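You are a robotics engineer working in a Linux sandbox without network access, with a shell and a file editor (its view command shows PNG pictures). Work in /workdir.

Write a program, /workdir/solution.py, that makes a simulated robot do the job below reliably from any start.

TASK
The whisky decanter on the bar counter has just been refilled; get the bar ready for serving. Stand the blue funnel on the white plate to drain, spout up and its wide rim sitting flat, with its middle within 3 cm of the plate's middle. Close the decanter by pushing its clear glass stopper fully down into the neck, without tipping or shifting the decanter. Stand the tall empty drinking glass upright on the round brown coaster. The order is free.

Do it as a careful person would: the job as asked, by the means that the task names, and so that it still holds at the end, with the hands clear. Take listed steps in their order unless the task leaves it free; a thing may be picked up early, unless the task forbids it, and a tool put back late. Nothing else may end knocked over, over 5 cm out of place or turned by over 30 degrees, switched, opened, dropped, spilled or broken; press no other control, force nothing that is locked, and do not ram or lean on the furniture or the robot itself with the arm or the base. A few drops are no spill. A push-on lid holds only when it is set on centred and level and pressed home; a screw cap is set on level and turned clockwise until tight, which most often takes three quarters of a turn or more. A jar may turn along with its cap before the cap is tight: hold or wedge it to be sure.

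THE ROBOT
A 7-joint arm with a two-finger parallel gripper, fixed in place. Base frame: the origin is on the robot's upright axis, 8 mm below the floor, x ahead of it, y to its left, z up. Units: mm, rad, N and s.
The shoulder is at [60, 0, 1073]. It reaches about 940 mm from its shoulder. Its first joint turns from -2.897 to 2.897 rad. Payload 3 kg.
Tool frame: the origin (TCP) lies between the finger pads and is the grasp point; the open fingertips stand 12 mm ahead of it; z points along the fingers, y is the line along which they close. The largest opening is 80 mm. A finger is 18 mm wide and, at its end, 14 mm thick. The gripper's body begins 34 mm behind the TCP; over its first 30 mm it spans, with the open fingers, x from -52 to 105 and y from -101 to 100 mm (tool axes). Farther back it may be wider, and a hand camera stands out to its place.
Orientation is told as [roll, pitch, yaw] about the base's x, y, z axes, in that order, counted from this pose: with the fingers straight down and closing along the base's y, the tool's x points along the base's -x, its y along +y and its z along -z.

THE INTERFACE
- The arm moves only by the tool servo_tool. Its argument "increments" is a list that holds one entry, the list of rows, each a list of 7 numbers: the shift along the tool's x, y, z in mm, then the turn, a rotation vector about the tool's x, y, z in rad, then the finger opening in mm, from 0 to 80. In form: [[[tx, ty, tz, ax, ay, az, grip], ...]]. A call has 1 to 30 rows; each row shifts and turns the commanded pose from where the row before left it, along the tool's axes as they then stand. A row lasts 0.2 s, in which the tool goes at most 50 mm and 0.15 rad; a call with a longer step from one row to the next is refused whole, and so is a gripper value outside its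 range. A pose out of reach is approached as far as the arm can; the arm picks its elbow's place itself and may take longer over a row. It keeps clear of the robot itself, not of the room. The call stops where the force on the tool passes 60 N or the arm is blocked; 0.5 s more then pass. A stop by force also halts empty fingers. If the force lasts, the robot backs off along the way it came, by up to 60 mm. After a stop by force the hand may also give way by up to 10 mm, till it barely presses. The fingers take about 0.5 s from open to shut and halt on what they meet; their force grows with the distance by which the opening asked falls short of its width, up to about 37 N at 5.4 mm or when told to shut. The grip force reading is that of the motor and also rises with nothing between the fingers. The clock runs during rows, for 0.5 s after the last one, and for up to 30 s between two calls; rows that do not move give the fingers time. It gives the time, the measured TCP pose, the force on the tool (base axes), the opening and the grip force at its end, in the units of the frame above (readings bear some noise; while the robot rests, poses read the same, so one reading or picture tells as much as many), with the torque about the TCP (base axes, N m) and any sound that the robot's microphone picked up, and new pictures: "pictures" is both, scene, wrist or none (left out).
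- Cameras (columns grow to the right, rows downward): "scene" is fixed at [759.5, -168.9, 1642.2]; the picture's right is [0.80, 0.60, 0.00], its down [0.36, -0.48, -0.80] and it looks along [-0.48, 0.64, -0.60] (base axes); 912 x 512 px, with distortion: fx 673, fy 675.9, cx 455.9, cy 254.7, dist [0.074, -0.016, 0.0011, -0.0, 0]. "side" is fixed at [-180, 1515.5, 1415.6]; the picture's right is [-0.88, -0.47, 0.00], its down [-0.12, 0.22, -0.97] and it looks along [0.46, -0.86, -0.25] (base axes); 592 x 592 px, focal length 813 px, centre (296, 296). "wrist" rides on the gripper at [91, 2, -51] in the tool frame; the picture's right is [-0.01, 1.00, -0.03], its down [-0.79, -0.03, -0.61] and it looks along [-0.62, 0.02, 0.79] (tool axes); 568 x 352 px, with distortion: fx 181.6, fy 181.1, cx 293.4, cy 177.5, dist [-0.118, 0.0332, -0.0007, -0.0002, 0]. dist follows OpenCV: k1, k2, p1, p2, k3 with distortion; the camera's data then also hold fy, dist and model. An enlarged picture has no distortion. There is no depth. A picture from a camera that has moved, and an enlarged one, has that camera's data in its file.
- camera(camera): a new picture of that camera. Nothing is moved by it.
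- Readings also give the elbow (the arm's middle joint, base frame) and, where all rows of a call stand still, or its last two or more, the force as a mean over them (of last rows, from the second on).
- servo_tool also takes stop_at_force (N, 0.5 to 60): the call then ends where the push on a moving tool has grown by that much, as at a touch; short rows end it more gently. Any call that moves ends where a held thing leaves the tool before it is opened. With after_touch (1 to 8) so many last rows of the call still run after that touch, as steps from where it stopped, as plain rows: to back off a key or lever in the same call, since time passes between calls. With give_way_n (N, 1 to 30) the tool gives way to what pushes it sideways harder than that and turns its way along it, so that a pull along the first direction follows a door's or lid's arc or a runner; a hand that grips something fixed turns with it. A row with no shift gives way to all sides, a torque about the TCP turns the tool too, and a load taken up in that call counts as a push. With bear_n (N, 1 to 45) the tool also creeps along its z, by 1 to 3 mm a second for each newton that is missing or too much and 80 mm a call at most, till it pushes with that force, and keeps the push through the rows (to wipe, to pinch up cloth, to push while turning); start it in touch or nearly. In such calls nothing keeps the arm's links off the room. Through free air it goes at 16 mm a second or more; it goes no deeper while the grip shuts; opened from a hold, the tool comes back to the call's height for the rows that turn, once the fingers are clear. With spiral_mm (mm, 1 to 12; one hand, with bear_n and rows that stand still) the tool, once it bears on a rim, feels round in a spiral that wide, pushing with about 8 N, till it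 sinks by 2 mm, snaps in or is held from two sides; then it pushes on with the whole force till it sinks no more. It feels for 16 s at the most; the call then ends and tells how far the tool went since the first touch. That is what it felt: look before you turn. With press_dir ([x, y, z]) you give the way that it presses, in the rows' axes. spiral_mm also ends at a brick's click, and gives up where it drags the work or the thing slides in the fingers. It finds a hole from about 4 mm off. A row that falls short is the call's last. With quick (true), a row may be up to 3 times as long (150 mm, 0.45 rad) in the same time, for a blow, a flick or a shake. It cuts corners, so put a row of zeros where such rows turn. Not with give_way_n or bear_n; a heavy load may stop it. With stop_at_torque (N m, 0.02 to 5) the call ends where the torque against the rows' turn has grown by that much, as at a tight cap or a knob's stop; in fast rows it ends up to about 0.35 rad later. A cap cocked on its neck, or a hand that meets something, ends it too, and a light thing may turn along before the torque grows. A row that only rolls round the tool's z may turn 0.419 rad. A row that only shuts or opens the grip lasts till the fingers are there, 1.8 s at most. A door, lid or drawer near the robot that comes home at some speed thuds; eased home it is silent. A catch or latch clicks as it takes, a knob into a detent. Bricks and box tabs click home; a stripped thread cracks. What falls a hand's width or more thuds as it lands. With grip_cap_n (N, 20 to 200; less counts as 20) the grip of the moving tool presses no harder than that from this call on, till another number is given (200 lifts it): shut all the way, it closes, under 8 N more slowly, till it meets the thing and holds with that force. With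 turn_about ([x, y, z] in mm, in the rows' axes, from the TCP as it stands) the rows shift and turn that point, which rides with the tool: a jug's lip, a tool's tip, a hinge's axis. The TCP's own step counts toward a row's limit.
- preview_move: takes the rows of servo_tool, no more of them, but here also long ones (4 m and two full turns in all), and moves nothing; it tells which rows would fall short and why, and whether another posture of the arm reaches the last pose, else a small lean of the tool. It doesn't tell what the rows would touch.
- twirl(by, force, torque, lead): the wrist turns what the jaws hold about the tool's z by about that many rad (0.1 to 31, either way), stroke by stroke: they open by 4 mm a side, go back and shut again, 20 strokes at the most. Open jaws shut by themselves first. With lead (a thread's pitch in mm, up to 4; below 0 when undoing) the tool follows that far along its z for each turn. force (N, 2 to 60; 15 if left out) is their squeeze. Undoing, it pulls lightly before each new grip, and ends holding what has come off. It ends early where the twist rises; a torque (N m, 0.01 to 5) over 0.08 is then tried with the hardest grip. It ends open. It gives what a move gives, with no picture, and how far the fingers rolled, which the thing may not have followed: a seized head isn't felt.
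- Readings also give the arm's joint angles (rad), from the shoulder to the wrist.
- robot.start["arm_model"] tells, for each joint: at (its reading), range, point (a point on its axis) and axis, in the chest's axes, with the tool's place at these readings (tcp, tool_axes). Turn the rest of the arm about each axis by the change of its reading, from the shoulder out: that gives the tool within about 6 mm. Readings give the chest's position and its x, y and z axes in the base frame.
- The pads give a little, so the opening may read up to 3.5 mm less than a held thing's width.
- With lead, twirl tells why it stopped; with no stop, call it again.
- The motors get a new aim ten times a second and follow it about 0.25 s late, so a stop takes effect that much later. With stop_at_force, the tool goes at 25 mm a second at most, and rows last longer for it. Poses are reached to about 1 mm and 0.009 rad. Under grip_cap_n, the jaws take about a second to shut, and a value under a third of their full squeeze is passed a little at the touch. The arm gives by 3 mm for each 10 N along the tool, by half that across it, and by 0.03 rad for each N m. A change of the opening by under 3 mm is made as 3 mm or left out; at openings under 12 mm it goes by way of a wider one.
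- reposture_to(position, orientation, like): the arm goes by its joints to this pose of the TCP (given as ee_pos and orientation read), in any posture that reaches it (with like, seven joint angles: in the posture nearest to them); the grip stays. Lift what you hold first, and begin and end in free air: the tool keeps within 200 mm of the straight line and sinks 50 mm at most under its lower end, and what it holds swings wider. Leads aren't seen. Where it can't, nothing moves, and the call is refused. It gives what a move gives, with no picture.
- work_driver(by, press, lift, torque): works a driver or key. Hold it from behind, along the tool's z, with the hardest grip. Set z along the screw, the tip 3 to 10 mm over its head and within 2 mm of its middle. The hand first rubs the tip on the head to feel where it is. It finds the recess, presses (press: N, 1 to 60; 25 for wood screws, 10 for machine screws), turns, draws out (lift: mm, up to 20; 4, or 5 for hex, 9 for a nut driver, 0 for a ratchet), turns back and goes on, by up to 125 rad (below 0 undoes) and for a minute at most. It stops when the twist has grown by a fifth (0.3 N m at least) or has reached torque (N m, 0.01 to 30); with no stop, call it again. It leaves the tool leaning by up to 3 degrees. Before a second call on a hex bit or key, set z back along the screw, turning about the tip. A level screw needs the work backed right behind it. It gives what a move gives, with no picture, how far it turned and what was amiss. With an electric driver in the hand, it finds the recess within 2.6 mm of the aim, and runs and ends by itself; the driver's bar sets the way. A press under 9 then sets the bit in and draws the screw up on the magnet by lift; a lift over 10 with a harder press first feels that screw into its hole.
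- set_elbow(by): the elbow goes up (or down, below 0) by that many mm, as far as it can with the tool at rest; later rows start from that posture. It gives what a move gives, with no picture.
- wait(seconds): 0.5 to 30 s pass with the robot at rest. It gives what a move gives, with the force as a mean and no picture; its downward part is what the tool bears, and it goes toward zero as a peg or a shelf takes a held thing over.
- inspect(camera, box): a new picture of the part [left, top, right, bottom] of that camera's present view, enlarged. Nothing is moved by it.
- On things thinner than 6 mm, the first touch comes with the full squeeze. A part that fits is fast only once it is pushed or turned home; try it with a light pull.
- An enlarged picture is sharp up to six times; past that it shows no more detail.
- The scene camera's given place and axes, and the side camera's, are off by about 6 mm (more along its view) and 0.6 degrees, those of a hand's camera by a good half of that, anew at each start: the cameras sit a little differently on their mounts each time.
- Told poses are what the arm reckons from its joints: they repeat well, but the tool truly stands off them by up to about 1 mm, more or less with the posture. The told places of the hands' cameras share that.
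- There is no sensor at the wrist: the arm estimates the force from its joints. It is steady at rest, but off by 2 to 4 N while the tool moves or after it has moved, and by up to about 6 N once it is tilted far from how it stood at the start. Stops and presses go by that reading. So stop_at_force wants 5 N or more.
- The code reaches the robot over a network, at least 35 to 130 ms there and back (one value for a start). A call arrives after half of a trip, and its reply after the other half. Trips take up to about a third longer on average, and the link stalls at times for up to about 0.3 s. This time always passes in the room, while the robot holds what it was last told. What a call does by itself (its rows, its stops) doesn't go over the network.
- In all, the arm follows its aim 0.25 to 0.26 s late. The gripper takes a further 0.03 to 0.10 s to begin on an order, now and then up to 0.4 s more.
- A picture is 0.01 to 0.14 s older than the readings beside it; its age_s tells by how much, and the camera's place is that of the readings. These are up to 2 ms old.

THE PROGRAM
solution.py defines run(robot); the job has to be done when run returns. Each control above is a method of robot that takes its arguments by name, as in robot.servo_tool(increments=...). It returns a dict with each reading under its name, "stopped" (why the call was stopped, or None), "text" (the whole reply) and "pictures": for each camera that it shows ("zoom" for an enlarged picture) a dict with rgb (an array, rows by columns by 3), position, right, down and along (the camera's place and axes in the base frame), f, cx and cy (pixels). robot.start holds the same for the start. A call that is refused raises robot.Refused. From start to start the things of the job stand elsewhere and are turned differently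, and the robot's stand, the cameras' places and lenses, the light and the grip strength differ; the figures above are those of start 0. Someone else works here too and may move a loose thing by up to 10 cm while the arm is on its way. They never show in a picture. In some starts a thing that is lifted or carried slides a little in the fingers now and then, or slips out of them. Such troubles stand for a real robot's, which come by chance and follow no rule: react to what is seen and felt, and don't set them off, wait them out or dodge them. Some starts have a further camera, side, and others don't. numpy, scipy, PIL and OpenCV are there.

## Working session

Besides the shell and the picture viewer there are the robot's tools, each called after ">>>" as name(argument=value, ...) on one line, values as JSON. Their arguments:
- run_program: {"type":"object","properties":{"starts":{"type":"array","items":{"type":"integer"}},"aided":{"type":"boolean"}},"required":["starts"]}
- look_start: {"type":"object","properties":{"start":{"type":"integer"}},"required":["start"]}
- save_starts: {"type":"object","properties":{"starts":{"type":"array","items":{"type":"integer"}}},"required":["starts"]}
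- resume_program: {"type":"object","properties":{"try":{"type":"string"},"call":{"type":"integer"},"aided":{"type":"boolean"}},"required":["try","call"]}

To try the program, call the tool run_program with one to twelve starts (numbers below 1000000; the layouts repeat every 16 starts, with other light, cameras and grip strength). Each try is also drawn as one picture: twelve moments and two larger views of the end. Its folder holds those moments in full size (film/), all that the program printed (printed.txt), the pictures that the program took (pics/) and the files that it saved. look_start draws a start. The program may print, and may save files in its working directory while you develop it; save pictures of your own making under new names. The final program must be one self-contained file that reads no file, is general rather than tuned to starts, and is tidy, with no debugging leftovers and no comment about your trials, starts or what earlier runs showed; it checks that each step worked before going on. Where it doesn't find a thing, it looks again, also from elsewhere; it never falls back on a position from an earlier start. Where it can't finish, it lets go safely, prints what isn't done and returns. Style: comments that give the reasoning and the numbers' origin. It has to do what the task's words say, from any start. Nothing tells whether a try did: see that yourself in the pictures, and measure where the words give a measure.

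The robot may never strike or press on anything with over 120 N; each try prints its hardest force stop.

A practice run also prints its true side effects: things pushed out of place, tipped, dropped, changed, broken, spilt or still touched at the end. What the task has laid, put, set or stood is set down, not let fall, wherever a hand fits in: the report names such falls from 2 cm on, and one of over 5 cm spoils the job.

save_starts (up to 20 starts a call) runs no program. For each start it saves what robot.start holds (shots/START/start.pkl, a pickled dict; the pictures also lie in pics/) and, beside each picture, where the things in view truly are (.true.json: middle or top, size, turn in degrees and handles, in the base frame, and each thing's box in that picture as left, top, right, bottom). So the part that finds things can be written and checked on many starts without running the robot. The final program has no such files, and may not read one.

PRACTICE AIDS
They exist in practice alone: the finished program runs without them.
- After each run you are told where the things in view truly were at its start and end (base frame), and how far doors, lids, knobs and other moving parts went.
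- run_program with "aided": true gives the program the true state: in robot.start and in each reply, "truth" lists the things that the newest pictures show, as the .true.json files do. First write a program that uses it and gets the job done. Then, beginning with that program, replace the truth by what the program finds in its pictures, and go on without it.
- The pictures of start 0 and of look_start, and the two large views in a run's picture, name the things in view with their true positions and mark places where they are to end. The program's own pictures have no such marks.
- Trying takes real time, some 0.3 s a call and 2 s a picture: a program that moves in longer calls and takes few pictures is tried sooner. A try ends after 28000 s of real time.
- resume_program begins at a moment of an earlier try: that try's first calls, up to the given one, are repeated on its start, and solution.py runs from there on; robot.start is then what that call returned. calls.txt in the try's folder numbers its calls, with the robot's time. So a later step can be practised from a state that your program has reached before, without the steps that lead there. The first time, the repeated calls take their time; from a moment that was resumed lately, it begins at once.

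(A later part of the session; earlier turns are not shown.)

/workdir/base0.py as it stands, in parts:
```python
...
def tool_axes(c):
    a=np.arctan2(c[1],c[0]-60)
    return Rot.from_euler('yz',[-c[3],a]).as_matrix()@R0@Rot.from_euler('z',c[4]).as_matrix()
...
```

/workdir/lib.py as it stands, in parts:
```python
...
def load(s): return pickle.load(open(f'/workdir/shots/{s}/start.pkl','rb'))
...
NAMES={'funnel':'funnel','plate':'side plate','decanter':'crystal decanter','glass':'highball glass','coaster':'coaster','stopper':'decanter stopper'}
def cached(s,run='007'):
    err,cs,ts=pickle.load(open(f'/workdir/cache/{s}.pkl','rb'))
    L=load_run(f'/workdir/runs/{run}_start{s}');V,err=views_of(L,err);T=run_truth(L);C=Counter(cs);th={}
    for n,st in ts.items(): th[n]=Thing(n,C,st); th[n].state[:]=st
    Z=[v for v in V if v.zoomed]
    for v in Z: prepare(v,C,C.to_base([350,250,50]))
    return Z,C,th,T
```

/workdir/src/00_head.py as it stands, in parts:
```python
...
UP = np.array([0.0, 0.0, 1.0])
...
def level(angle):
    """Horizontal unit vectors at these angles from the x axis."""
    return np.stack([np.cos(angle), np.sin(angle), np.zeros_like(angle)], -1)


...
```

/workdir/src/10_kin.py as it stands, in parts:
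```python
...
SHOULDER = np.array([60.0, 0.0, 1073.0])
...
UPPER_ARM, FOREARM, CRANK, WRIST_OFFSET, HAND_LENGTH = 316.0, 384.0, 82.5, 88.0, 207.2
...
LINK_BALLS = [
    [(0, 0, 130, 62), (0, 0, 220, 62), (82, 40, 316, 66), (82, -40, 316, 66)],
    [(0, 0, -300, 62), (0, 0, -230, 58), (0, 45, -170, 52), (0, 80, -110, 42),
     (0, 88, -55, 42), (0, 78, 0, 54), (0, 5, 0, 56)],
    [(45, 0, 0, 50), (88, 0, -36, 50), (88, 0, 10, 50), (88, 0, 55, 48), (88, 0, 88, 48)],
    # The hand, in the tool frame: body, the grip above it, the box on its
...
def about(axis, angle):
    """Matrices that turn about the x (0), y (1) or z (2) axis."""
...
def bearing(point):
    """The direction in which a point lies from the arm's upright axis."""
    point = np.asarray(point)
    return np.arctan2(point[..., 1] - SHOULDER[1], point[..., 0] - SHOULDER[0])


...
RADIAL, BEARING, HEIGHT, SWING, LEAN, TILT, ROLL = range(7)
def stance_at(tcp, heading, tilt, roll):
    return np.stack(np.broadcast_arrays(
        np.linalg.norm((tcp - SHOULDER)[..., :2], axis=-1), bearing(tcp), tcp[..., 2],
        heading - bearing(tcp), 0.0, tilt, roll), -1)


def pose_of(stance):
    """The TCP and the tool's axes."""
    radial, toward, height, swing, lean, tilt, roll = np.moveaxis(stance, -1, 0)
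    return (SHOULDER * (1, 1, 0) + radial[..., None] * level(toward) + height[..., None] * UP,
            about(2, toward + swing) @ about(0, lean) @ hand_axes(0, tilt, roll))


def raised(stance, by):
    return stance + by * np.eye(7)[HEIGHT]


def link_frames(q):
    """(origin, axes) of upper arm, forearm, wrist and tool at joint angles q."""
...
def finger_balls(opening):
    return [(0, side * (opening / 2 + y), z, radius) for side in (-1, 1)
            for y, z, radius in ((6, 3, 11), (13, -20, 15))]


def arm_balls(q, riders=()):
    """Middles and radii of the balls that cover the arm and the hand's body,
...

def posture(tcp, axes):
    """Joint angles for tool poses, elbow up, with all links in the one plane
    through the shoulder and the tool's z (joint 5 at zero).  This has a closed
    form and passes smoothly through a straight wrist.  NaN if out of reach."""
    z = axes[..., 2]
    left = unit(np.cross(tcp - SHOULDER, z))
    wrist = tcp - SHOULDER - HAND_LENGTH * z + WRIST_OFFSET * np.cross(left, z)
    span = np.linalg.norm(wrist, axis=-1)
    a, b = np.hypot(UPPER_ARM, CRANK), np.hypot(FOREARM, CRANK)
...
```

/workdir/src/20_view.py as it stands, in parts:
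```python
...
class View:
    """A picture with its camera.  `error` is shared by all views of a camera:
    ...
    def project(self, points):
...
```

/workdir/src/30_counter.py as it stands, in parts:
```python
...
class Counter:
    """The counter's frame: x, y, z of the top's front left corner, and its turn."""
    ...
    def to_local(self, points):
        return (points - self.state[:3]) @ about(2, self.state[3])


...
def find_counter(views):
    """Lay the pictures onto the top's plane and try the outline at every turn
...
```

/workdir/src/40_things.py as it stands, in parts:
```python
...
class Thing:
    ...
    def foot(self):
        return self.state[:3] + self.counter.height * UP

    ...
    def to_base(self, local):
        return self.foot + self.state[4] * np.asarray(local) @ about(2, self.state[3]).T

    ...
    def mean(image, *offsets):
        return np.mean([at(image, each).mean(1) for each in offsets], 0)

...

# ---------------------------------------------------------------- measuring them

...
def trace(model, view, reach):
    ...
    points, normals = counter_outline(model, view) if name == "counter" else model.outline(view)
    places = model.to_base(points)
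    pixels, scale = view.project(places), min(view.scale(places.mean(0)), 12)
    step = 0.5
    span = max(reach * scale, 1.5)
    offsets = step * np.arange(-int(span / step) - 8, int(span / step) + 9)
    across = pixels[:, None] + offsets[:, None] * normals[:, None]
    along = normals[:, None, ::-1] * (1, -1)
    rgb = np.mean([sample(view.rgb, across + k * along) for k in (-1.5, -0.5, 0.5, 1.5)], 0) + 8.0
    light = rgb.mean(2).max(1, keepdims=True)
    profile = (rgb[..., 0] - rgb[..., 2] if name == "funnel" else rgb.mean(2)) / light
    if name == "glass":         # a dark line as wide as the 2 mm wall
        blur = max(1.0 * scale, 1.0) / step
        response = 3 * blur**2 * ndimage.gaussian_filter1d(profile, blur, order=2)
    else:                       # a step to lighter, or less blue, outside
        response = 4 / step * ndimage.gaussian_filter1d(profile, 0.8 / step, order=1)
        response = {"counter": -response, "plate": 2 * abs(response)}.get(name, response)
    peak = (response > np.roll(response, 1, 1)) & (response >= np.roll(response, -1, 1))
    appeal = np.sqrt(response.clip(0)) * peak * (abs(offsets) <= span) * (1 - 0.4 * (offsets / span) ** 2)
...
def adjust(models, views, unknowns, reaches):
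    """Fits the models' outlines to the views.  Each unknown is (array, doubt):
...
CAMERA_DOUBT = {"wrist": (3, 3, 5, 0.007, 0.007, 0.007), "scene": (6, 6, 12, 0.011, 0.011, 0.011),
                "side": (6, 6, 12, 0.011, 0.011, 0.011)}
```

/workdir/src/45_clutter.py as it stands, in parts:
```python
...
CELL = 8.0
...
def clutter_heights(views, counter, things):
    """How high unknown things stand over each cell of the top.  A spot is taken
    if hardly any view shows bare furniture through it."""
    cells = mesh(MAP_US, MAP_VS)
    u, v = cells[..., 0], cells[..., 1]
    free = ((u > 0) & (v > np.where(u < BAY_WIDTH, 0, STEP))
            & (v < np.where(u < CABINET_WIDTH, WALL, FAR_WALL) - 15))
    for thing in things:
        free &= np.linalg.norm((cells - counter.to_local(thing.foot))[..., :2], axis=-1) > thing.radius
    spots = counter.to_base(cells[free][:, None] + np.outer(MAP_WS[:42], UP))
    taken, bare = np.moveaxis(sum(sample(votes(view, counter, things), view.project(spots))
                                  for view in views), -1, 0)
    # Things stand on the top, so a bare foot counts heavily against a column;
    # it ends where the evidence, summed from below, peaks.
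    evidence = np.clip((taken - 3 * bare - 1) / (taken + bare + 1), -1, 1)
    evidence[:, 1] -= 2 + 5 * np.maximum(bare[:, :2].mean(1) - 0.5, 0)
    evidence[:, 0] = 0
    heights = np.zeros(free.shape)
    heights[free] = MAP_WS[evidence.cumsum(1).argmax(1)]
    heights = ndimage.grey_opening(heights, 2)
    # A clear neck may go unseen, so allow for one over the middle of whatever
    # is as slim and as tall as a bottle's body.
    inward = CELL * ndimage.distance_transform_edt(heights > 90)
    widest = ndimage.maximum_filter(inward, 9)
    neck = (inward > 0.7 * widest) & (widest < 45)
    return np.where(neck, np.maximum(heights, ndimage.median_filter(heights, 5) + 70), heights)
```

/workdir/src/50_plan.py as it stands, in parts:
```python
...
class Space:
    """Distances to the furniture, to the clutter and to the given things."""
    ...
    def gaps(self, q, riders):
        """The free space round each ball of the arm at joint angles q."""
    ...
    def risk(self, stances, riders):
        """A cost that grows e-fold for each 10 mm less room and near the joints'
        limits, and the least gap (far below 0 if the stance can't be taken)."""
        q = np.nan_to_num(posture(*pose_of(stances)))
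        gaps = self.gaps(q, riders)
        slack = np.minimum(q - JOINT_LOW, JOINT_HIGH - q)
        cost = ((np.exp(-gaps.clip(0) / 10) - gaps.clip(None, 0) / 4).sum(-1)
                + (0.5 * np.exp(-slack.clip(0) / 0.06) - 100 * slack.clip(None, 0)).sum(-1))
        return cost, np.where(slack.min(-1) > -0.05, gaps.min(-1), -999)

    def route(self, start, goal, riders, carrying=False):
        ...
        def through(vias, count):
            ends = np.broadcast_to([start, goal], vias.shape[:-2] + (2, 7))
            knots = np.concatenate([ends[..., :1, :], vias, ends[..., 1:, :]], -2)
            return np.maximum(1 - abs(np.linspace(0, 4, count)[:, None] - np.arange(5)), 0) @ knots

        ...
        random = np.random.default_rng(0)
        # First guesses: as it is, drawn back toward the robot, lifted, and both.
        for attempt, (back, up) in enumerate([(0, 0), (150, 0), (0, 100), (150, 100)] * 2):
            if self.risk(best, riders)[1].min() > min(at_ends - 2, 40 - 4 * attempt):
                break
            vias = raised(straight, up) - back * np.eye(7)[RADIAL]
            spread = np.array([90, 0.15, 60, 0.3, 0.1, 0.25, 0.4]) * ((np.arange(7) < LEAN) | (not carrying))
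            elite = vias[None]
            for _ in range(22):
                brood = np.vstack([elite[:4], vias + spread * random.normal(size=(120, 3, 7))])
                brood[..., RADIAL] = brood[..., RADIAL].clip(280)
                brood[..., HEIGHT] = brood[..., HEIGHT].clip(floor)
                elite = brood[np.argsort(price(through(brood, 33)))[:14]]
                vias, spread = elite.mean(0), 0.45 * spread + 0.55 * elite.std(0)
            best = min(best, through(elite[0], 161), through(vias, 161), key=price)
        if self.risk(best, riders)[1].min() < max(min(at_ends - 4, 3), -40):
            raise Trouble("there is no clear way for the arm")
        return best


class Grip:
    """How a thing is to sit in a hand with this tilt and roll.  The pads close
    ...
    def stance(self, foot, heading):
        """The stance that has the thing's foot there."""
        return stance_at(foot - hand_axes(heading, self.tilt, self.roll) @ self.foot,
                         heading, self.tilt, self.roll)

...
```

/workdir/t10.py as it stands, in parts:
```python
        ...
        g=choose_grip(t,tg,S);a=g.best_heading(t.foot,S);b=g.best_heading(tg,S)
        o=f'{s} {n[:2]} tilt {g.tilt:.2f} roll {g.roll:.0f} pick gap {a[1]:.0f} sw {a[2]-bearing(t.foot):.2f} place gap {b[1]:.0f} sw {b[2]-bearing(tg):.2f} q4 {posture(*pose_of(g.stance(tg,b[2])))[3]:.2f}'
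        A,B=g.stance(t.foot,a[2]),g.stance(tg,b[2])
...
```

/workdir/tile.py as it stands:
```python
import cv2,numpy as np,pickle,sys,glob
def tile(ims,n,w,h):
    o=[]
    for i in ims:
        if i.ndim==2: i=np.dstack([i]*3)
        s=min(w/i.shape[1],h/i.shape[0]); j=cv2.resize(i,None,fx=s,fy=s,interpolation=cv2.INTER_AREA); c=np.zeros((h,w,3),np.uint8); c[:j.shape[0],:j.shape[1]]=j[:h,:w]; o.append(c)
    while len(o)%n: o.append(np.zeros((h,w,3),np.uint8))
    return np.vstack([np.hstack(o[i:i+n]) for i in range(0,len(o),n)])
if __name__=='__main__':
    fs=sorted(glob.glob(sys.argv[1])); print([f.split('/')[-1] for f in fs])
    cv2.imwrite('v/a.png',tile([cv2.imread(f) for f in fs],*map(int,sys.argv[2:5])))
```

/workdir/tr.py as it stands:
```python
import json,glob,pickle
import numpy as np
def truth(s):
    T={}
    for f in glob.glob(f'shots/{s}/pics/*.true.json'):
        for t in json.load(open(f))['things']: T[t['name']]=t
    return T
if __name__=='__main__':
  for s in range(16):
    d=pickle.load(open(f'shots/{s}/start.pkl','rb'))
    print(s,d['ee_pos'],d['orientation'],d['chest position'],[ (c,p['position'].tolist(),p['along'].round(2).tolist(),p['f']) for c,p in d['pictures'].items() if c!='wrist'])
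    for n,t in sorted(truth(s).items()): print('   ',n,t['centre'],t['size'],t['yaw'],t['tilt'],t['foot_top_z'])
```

View /workdir/v/a.png

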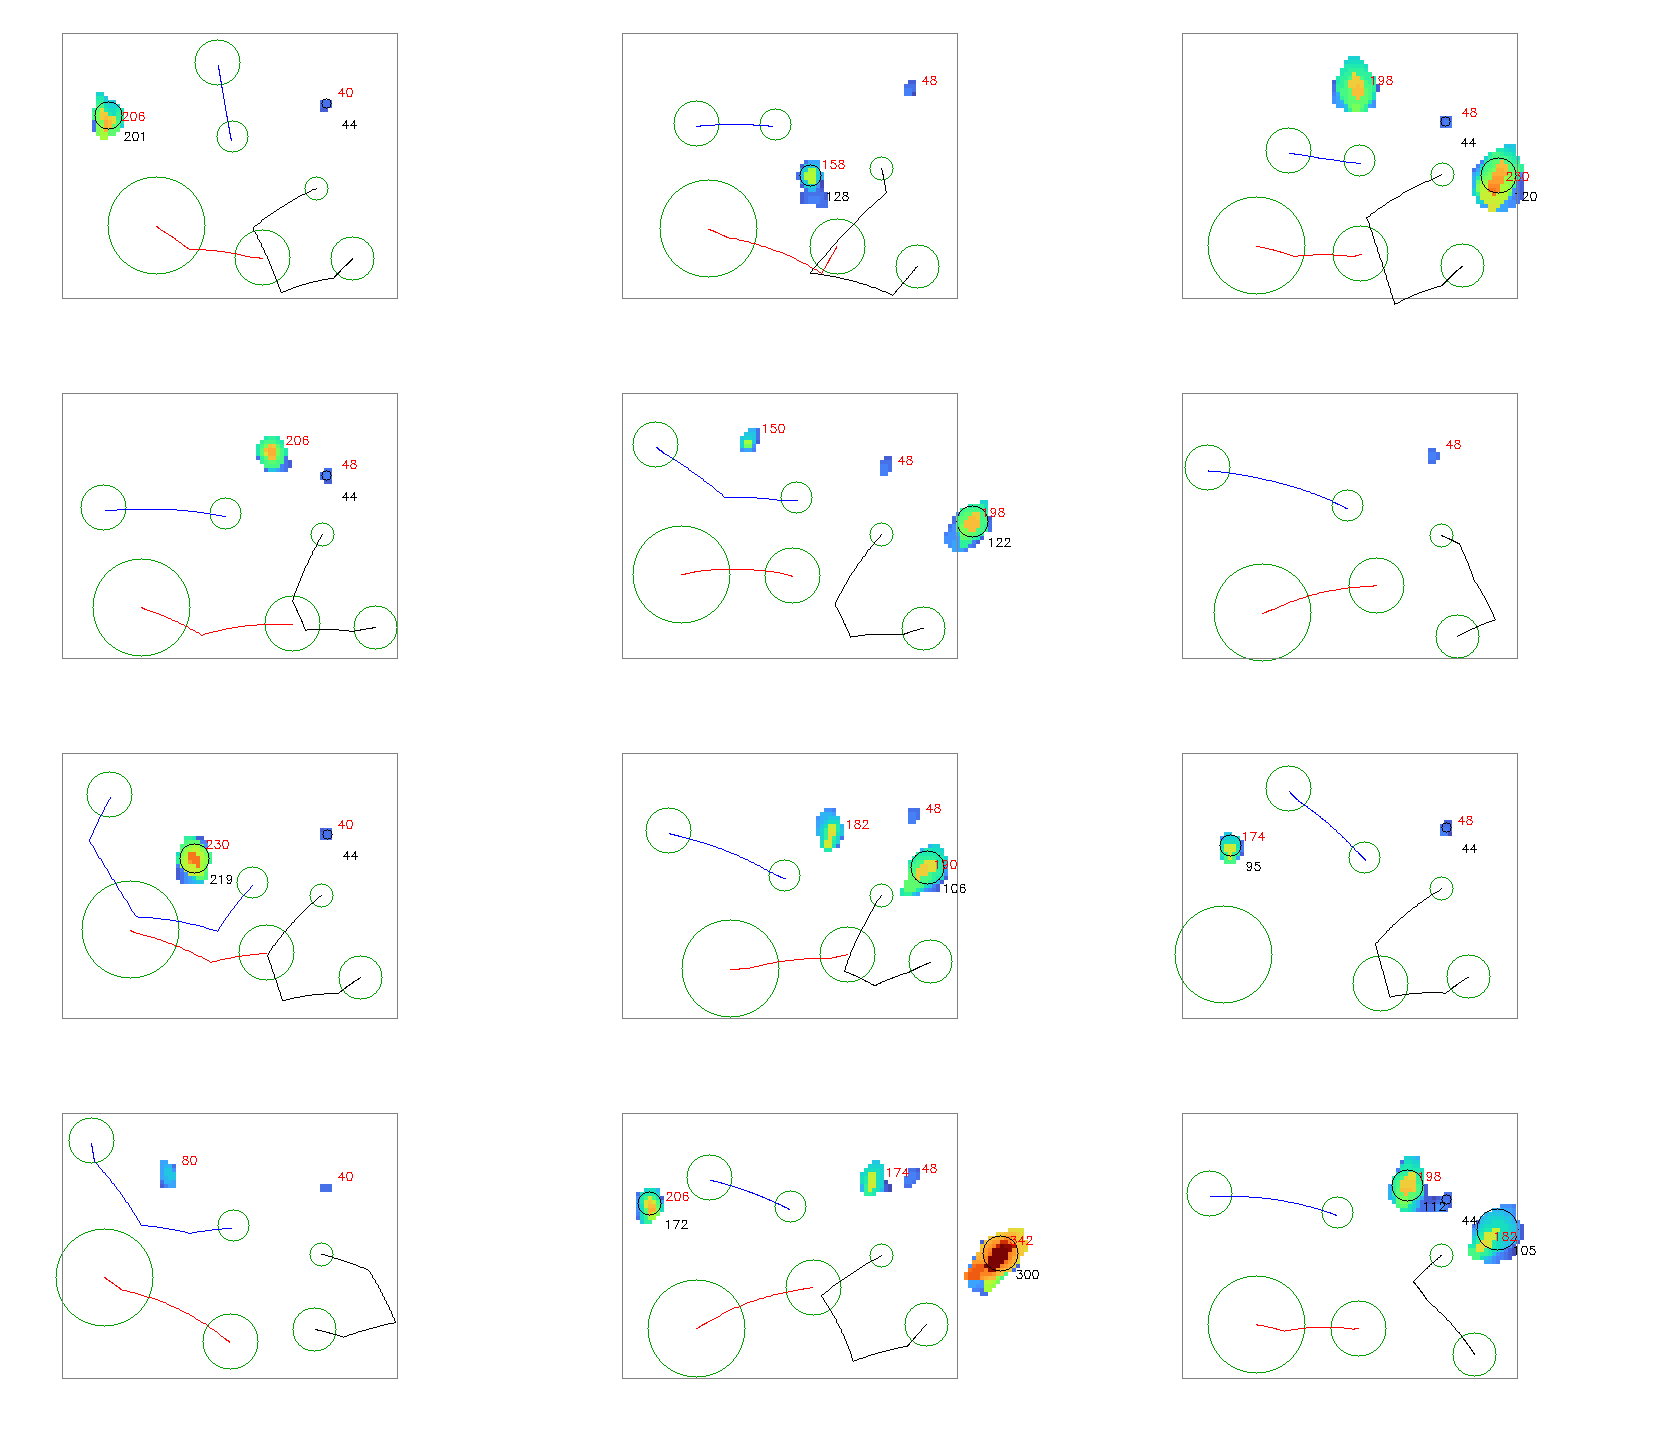

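```bash
cd /workdir && cat > t11.py <<'E'
from lib import *
Z,C,th,T=cached(49)
H=clutter_heights([v for v in Z if v.camera!='side'],C,list(th.values()))
S=Space(C,H,th.values())
p=C.to_base([400,0,345]);home=stance_at(p,bearing(p),0.15,0.);q=posture(*pose_of(home));g=S.gaps(q,finger_balls(80));print(q,g.argmin(),g.min(),C.to_local(arm_balls(q,finger_balls(80))[0][g.argmin()]))
Z,C,th,T=cached(56)
g=Grip(th['funnel'],0.3,-np.pi);f=th['funnel'].foot;t=th['plate'].foot
print(posture(*pose_of(raised(np.linspace(g.stance(f,bearing(f)-.4),g.stance(t,bearing(t)),7),40))))
E
python3 t11.py
```

```text
[ 0.94 -0.31  0.    1.99  0.    1.32  0.  ] 25 2.722541208800042 [326.64  30.42 443.88]
[[ 0.86 -0.43  0.3   2.62  0.    0.66 -2.72]
 [ 0.88 -0.31  0.34  2.52  0.    0.64 -2.79]
 [ 0.87 -0.21  0.41  2.41  0.    0.63 -2.86]
 [ 0.71 -0.1   0.64  2.3   0.    0.64 -2.93]
 [ 2.56  0.05 -1.14  2.17  0.    0.65 -3.  ]
 [ 1.66  0.12 -0.17  2.04  0.    0.68 -3.07]
 [ 1.56  0.23 -0.    1.9   0.    0.72 -3.14]]
```

```bash
cd /workdir && python3 - <<'E'
p='/workdir/src/10_kin.py';s=open(p).read()
i=s.index('def posture(')
s=s[:i]+'''def posture(stance):
    """Joint angles for stances, elbow up; NaN if out of reach.  With the whole
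    arm in one upright plane they have a closed form.  Newton steps then add the
    sideways part of the hand's lean, twisting the arm as little as they can."""
    tcp, axes = pose_of(stance)
    toward, zero = stance[..., BEARING], 0 * stance[..., BEARING]
    pitch = np.arctan2((axes[..., 2] * level(toward)).sum(-1), -axes[..., 2, 2])
    out = stance[..., RADIAL] - HAND_LENGTH * np.sin(pitch) - WRIST_OFFSET * np.cos(pitch)
    up = tcp[..., 2] - SHOULDER[2] + HAND_LENGTH * np.cos(pitch) - WRIST_OFFSET * np.sin(pitch)
    a, b = np.hypot(UPPER_ARM, CRANK), np.hypot(FOREARM, CRANK)
    span = np.hypot(out, up).clip(150, a + b - 2)
    rise = np.arccos((span**2 + a * a - b * b) / (2 * span * a)) + np.arctan(CRANK / UPPER_ARM)
    fall = np.arccos((span**2 + b * b - a * a) / (2 * span * b)) + np.arctan(CRANK / FOREARM)
    slope = np.arctan2(out, up)
    q = plain = np.stack([toward, slope - rise, zero, rise + fall, zero, np.pi - pitch - slope - fall,
                          stance[..., ROLL] - stance[..., SWING] * np.cos(pitch)], -1)
    lever = 300.0               # weighs a miss in rad against one in mm
    for steps_left in (3, 2, 1, 0):
        (shoulder, upper), (wrist, fore), _, (tool, tool_axes) = link_frames(q)
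        miss = np.concatenate([(tcp - tool) / lever, np.cross(tool_axes, axes, axis=-2).sum(-1) / 2], -1)
        if not steps_left:
            return np.where(np.linalg.norm(miss, axis=-1, keepdims=True) < 0.01, q, np.nan)
        pivots = np.stack([shoulder] * 3 + [shoulder + upper @ [CRANK, 0, UPPER_ARM], wrist, wrist, tool], -2)
        spins = np.stack([UP + 0 * tool, level(q[..., 0] + np.pi / 2), upper[..., 2], upper[..., 1],
                          fore[..., 2], fore[..., 1], tool_axes[..., 2]], -2)
        effect = np.concatenate([np.cross(spins, tool[..., None, :] - pivots) / lever, spins], -1)
        jacobian = np.swapaxes(effect, -1, -2)
        wanted = miss[..., None] + jacobian @ (q - plain)[..., None]
        q = plain + (effect @ np.linalg.solve(jacobian @ effect + 1e-6 * np.eye(6), wanted))[..., 0]


'''
open(p,'w').write(s)
p='/workdir/src/50_plan.py';s=open(p).read()
s=s.replace("posture(*pose_of(stances))","posture(stances)")
s=s.replace('''        gaps = self.gaps(q, riders)
''','''        # Each link, and all that rides on the hand, counts by its nearest ball.
        gaps = np.minimum.reduceat(self.gaps(q, riders), np.cumsum([0, *map(len, LINK_BALLS)]), axis=-1)
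''')
s=s.replace("cost = ((np.exp(-gaps.clip(0) / 10) - gaps.clip(None, 0) / 4).sum(-1)","cost = ((2 * np.exp(-gaps.clip(0) / 10) - gaps.clip(None, 0) / 2).sum(-1)")
s=s.replace("size=(120, 3, 7)","size=(80, 3, 7)").replace("[:14]]","[:10]]").replace("range(22)","range(20)").replace("through(brood, 33)","through(brood, 29)")
open(p,'w').write(s)
p='/workdir/src/45_clutter.py';s=open(p).read()
s=s.replace("neck = (inward > 0.7 * widest) & (widest < 45)","neck = (inward > np.maximum(widest - CELL, 2 * CELL)) & (widest < 45)")
open(p,'w').write(s)
E
sed -i 's/posture(\*pose_of(g.stance(tg,b\[2\])))/posture(g.stance(tg,b[2]))/; s/C.to_base(\[400,0,345\])/C.to_base([450,-40,345])/' t10.py
python3 - <<'E'
import sys; sys.path.insert(0,'/workdir')
from lib import *
r=np.random.default_rng(0)
S=np.c_[r.uniform(400,850,4000),r.uniform(0,1,4000),r.uniform(1000,1250,4000),r.uniform(-.7,.7,4000),np.zeros(4000),r.uniform(0,1,4000),np.zeros(4000)]
t=time.time();q=posture(S);print(time.time()-t,np.isnan(q).any(1).mean()); bad=S[np.isnan(q).any(1)&(S[:,0]<700)];print(len(bad),bad[:8])
for sw in(0.2,0.4,0.6,0.8,1.2): print(posture(np.array([[550,0,1050,sw,0,0.85,-3.14],[750,0,1050,sw,0,0.85,-3.14],[550,0,1050,sw,0,0.4,-3.14]])).ravel())
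E
```

```text
0.03291630744934082 0.1215
271 [[ 636.41    0.36 1104.82   -0.51    0.      0.87    0.  ]
 [ 489.33    0.35 1045.98   -0.46    0.      0.74    0.  ]
 [ 564.3     0.41 1064.52   -0.41    0.      0.85    0.  ]
 [ 433.1     1.   1012.97   -0.64    0.      0.95    0.  ]
 [ 660.44    0.36 1121.84   -0.56    0.      0.8     0.  ]
 [ 614.27    0.95 1131.44    0.32    0.      0.89    0.  ]
 [ 614.28    0.15 1074.42    0.57    0.      0.99    0.  ]
 [ 662.49    0.8  1180.44   -0.43    0.      0.93    0.  ]]
[  nan   nan   nan   nan   nan   nan   nan -0.47  0.46  0.52  1.92  0.06 -0.01 -3.5   0.03 -0.12 -0.04  2.4   0.17  0.47 -3.48]
[  nan   nan   nan   nan   nan   nan   nan -0.74  0.56  0.83  1.89  0.13  0.09 -3.83  0.04 -0.11 -0.06  2.37  0.31  0.53 -3.79]
[  nan   nan   nan   nan   nan   nan   nan -0.83  0.61  0.92  1.83  0.32  0.26 -4.19  0.04 -0.09 -0.07  2.34  0.4   0.61 -4.07]
[  nan   nan   nan   nan   nan   nan   nan -0.6   0.52  0.63  1.71  0.72  0.54 -4.61  0.01 -0.07 -0.07  2.29  0.46  0.71 -4.32]
[  nan   nan   nan   nan   nan   nan   nan -0.42  0.61  0.35  1.44  0.75  1.04 -4.86 -0.04 -0.02 -0.06  2.19  0.49  0.92 -4.73]
```

```bash
cd /workdir && python3 - <<'E'
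p='/workdir/src/50_plan.py';s=open(p).read()
s=s.replace('''100 * slack.clip(None, 0)).sum(-1))''','''100 * slack.clip(None, 0)).sum(-1)
                + 0.2 * (q[..., 2] ** 2 + q[..., 4] ** 2))''')
s=s.replace('''"""A cost that grows e-fold for each 10 mm less room and near the joints'
        limits, and the least gap (far below 0 if the stance can't be taken)."""''','''"""A cost and the least gap (far below 0 if the stance can't be taken).  The cost
        grows e-fold for each 10 mm less room, near the joints' limits, and with twist."""''')
open(p,'w').write(s)
E
python3 t10.py $(seq 48 59) | awk '{$3="";$5="";$7="";$8="";$10="";$12="";$13="";$15="";print}'
```

```text
48 gl  0.95  -3   21  -0.16   30  0.00 q4 1.54 | gap 35 up 215 | gap 24 up 32 1.0
48 fu  0.40  -3   45  -0.32   49  -0.16 q4 2.31 | gap 41 up 243 | gap 20 up 53 1.1
48 st  -0.00  0   28  -0.32   28  -0.16 q4 2.23 | gap 28 up 289 | gap 16 up 236 1.5
49 gl  0.85  -3   30  0.08   38  0.00 q4 1.92 | gap 32 up 215 | gap 33 up 41 1.6
49 fu  0.50  -3   50  -0.08   83  0.00 q4 2.51 | gap 41 up 244 | gap 2 up 55 1.1
49 st  0.05  0   28  -0.08   29  0.32 q4 1.51 | gap 28 up 289 | gap 16 up 228 1.5
50 gl  0.80  -3   42  0.00   48  0.00 q4 1.87 | gap 31 up 215 | gap 33 up 43 1.6
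50 fu  0.40  -3   58  0.00   74  0.00 q4 2.16 | gap 42 up 243 | gap 20 up 55 1.2
50 st  0.15  0   20  -1.20   28  0.00 q4 2.29 | gap 31 up 289 | gap 16 up 241 1.6
51 gl  0.85  -3   60  0.00   49  0.00 q4 1.75 | gap 33 up 213 | gap 33 up 43 1.6
51 fu  0.30  -3   46  -0.48   63  -0.08 q4 2.24 | gap 41 up 243 | gap 20 up 53 1.2
51 st  -0.00  0   28  -0.08   29  0.16 q4 2.16 | gap 28 up 289 | gap 16 up 242 1.6
52 gl  0.90  -3   42  0.00   38  0.00 q4 0.98 | gap 33 up 215 | gap 33 up 43 1.6
52 fu  0.60  -3   66  0.00   76  0.00 q4 2.15 | gap 41 up 243 | gap 20 up 58 1.1
52 st  -0.00  0   28  -0.16   28  0.08 q4 2.20 | gap 28 up 289 | gap 16 up 241 1.5
53 gl  0.90  -3   54  0.00   38  0.00 q4 1.87 | gap 32 up 214 | gap 33 up 42 1.6
53 fu  0.40  -3   39  0.08   84  0.00 q4 2.71 | gap 39 up 243 | gap 20 up 54 1.7
53 st  0.05  0   28  -0.08   27  -0.16 q4 2.21 | gap 28 up 289 | gap 14 up 233 1.5
54 gl  0.90  -3   32  0.00   25  -0.08 q4 0.84 | gap 32 up 215 | gap 33 up 58 1.7
54 fu  0.50  -3   46  0.00   54  -0.08 q4 2.05 | gap 40 up 244 | gap 20 up 52 1.2
54 st  0.05  0   28  -0.32   28  0.08 q4 2.22 | gap 28 up 289 | gap 16 up 242 1.6
55 gl  0.90  -3   51  0.00   39  0.00 q4 1.45 | gap 33 up 215 | gap 33 up 43 1.6
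55 fu  0.30  -3   42  -0.48   55  -0.24 q4 2.35 | gap 41 up 243 | gap 20 up 52 1.2
55 st  -0.00  0   6  1.36   24  -0.16 q4 2.04 | gap 26 up 289 | gap 11 up 230 1.6
56 gl  0.85  -3   30  0.00   30  0.00 q4 1.28 | gap 32 up 215 | gap 32 up 41 1.6
56 fu  0.30  -3   46  -0.48   56  -0.08 q4 1.94 | gap 42 up 244 | gap 20 up 53 1.2
56 st  0.05  0   29  -0.40   29  0.00 q4 2.28 | gap 29 up 290 | gap 17 up 238 1.5
57 gl  0.95  -3   51  -0.08   26  0.00 q4 1.68 | gap 32 up 215 | gap 20 up 46 1.6
57 fu  0.40  -3   59  -0.08   50  -0.08 q4 2.46 | gap 40 up 244 | gap 20 up 57 1.7
57 st  -0.30  0   32  -0.16   9  -1.60 q4 1.82 | gap 31 up 290 | gap 12 up 229 2.7
58 gl  1.00  -3   50  0.00   16  0.24 q4 1.93 | gap 32 up 215 | gap 16 up 32 1.0
58 fu  0.40  -3   37  0.00   83  0.00 q4 2.73 | gap 37 up 244 | gap 20 up 57 1.6
58 st  0.25  0   33  0.32   24  0.48 q4 1.75 | gap 36 up 290 | gap 17 up 231 1.6
59 gl  0.85  -3   37  -0.08   29  0.00 q4 1.96 | gap 33 up 215 | gap 33 up 42 1.5
59 fu  0.30  -3   34  -0.08   63  0.00 q4 2.62 | gap 33 up 244 | gap 20 up 54 1.6
59 st  -0.10  0   14  1.28   28  -0.16 q4 2.22 | gap 26 up 290 | gap 16 up 233 1.5
```

```bash
cd /workdir && cat > t11.py <<'E'
from lib import *
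Z,C,th,T=cached(57)
H=clutter_heights([v for v in Z if v.camera!='side'],C,list(th.values()))
S=Space(C,H,[th['decanter']]);tg=th['decanter'].foot+185*UP;print(C.to_local(tg))
for t in(0,.1,.2,.3,.4):
    g=Grip(th['stopper'],t,0)
    st=g.stance(tg,bearing(tg)+np.linspace(-1.6,1.6,9))
    print(t,S.risk(st,finger_balls(80))[1].round(),S.risk(raised(st,58),finger_balls(80))[1].round(),S.gaps(posture(st),finger_balls(80)).argmin(1))
import json,collections
names=collections.Counter()
for f in glob.glob('shots/*/pics/*.true.json'):
    for t in json.load(open(f)):
        if 'cabinet' in t['name'] or 'door' in t['name']: names[t['name']]+=1; ex=t
print(names); print(ex)
E
python3 t11.py
```

```text
[505.71  97.38 185.  ]
0 [-33. -33. -33. -33. -33. -33. -33. -33. -33.] [-50. -50. -50. -50. -50. -50. -50. -50. -50.] [8 8 8 8 8 8 8 8 8]
0.1 [-26. -24. -22. -21. -22. -23. -23. -23. -26.] [-76. -74. -68. -60. -51. -41. -32. -25. -23.] [8 8 8 8 9 9 9 8 8]
0.2 [-47. -34. -16.  -5.  -9. -14.  -9. -10.  -7.] [-72. -66. -63. -55. -45. -33. -15.  -6.  -5.] [12 12 12  9  9  9  9  8  8]
0.3 [-53. -50. -23.   8.   6.  -4.   4.   9.   8.] [-70. -52. -46. -45. -36. -26.   2.  12.  12.] [12 12 12 12  9  9  8  8  9]
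0.4 [-44. -44. -29.  11.  24.   8.  15.  28.  23.] [-91. -66. -30. -25. -23. -15.  17.  34.  28.] [12 12 12 12  9  9  8 30  9]Traceback (most recent call last):
  File "/workdir/t11.py", line 13, in <module>
    if 'cabinet' in t['name'] or 'door' in t['name']: names[t['name']]+=1; ex=t
                    ~^^^^^^^^
TypeError: string indices must be integers, not 'str'
```

```bash
cd /workdir && cat tr.py | head -12; cat > t11.py <<'E'
from lib import *
import collections
names=collections.Counter()
for s in list(range(32))+[1000,50001,700002,999999]:
    T=truth(s)
    for n,t in T.items():
        if 'size' not in t or max(t['size'])>320: names[n]+=1; ex=t
print(names)
ims=[]
for s in list(range(32)):
    st=load(s);P=st['pictures']
    V={c:View(c,p,st,np.zeros(6)) for c,p in P.items()}
    C,_=find_counter([V['scene'],V['wrist']]);v=V['side'];im=v.rgb[...,::-1].copy();im=(255*(im/255.)**0.6).astype(np.uint8)
    for a,col in((0,(0,255,0)),(0.35,(0,0,255))):
        for h,sg in((0,1),(640,-1)):
            cv2.polylines(im,[v.project(C.to_base([(h,198,470),(h+sg*320*np.cos(a),198-320*np.sin(a),470)])).astype(np.int32)],False,col,1)
    c=v.project(C.to_base([300,150,490]));ims.append(cv2.getRectSubPix(im,(280,200),tuple(map(float,c))))
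cv2.imwrite('v/a.png',tile(ims,6,280,200))
E
python3 t11.py
```

```text
import json,glob,pickle
import numpy as np
def truth(s):
    T={}
    for f in glob.glob(f'shots/{s}/pics/*.true.json'):
        for t in json.load(open(f))['things']: T[t['name']]=t
    return T
if __name__=='__main__':
  for s in range(16):
    d=pickle.load(open(f'shots/{s}/start.pkl','rb'))
    print(s,d['ee_pos'],d['orientation'],d['chest position'],[ (c,p['position'].tolist(),p['along'].round(2).tolist(),p['f']) for c,p in d['pictures'].items() if c!='wrist'])
    for n,t in sorted(truth(s).items()): print('   ',n,t['centre'],t['size'],t['yaw'],t['tilt'],t['foot_top_z'])
Counter()
```

View /workdir/v/a.png

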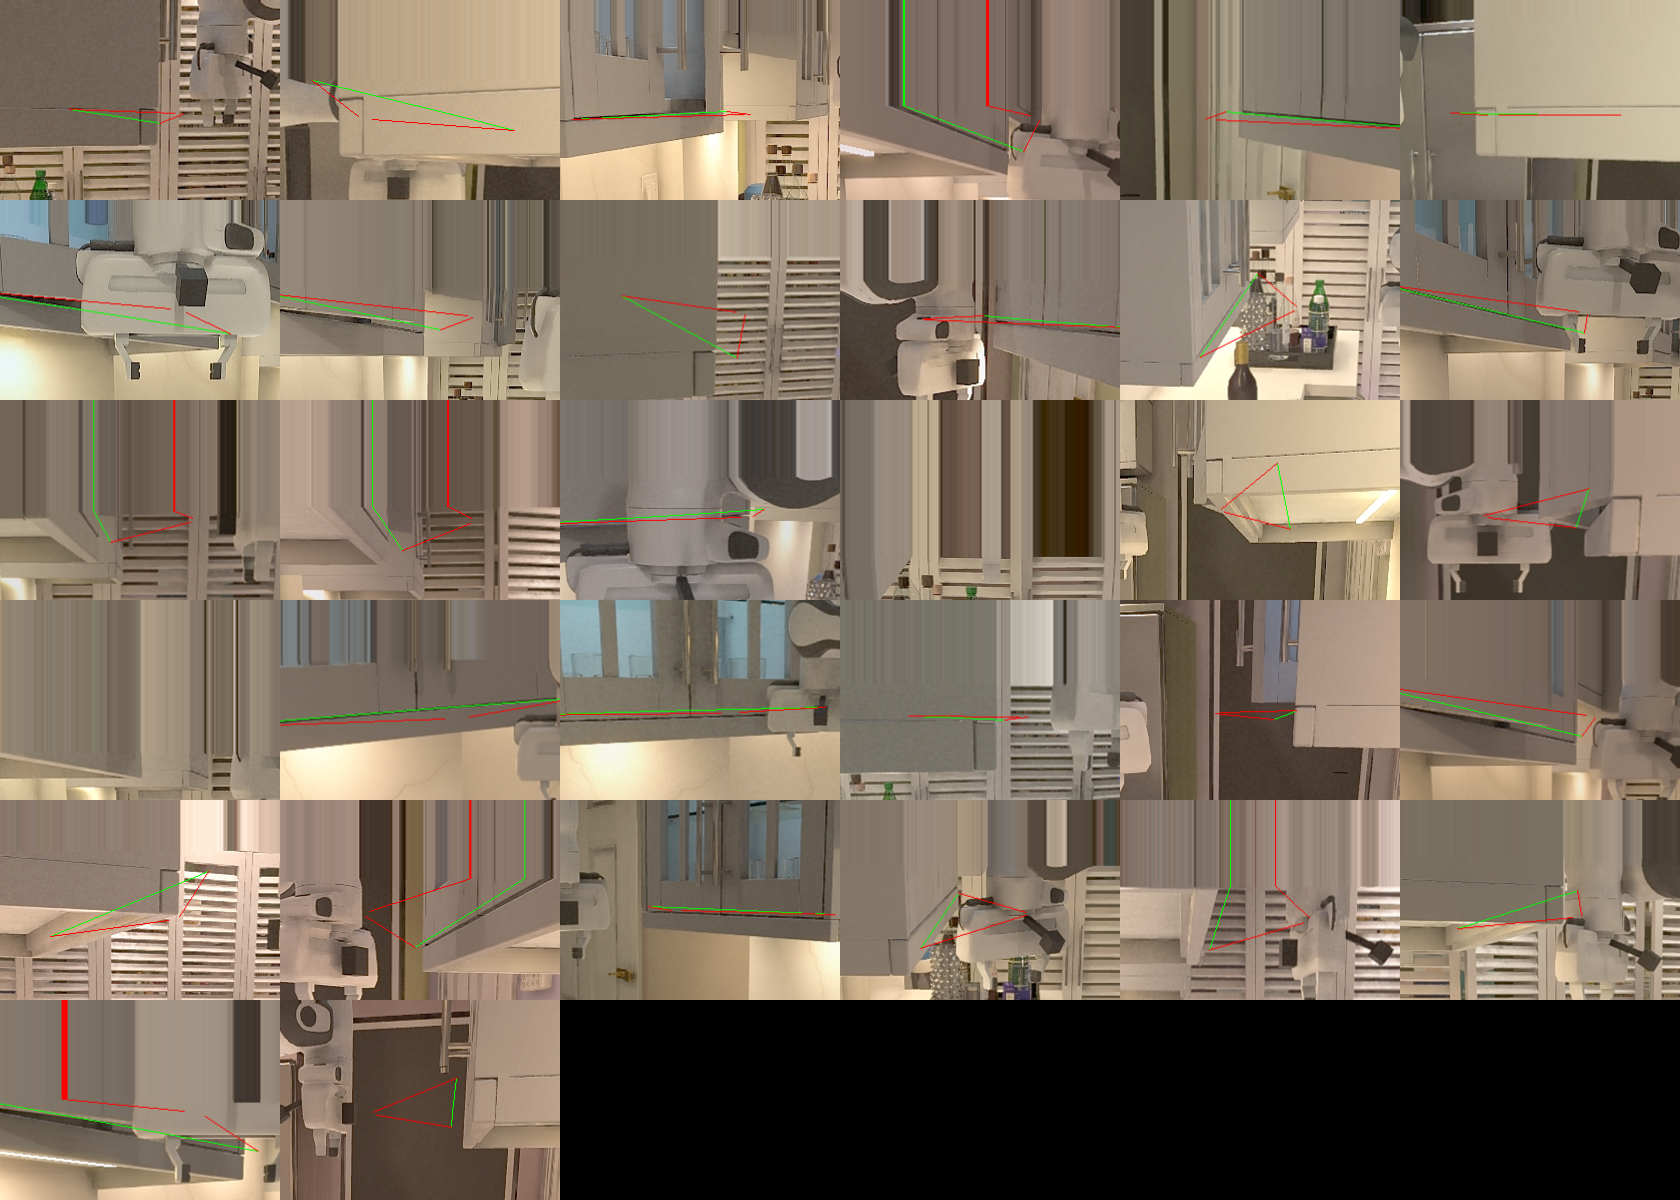

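```bash
cd /workdir && cat > t12.py <<'E'
from lib import *
import lib
src=open('src/40_things.py').read()
data={s:cached(s) for s in range(48,60)}
for gam in (1.0,1.6,2.2):
    exec(src.replace("0) + 8.0\n","0) + 8.0\n    rgb=rgb**%f\n"%gam).split('# ---------------------------------------------------------------- measuring them')[1])
    R=[]
    for s,(Z,C,th,T) in data.items():
        W=[v for v in Z if v.camera=='wrist'];W[0].error[:]=0
        for t in th.values(): t.state[4]=1
        adjust([C,*th.values()],W,[(C.state,(10,10,10,0.03)),(W[0].error,CAMERA_DOUBT['wrist'])]+[(t.state,(10,10,0,0.3*(n=='stopper'),0.03)) for n,t in th.items()],(8,5,3,2,2))
        r=[C.height-T['funnel']['foot_top_z'][0]]
        for n,t in th.items():
            tt=T.get(NAMES[n]);c=np.array(tt['centre'][:2])
            if n=='funnel': c=c-10*level(np.radians(tt['yaw']))[:2]
            e=np.r_[t.foot[:2]-c,0]@about(2,C.state[3]);r+=[e[0],e[1],100*(t.state[4]-1)]
        R.append(r)
    print(gam,list(th));print(np.mean(R,0).round(1));print(np.std(R,0).round(1))
E
python3 t12.py
```

```text
1.0 ['funnel', 'coaster', 'plate', 'glass', 'decanter', 'stopper']
[ 0.3  0.1 -0.  -1.7  0.1  0.  -2.9 -0.1  1.   1.  -0.1  0.1 -0.1  0.2 -0.1  0.1  0.2  0.2  1.4]
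[1.1 0.9 0.6 0.4 1.2 1.1 0.5 0.6 0.8 0.3 0.9 0.7 0.3 0.9 0.4 0.3 1.2 0.6 0.7]
1.6 ['funnel', 'coaster', 'plate', 'glass', 'decanter', 'stopper']
[ 0.1  0.  -0.  -0.1  0.1  0.1 -2.1 -0.2  1.2  0.9 -0.1  0.1 -0.   0.2 -0.   0.1  0.1  0.3  1.6]
[1.1 0.9 0.5 0.3 1.2 1.1 0.4 0.6 0.8 0.2 0.9 0.6 0.3 0.9 0.4 0.3 1.2 0.6 0.7]
2.2 ['funnel', 'coaster', 'plate', 'glass', 'decanter', 'stopper']
[-0.1  0.  -0.   0.6  0.1  0.2 -1.4 -0.2  1.4  0.9 -0.1  0.1  0.   0.2 -0.   0.1  0.1  0.4  1.8]
[1.1 0.9 0.5 0.2 1.2 1.1 0.3 0.6 0.9 0.3 0.9 0.6 0.3 0.9 0.4 0.2 1.2 0.6 0.6]
```

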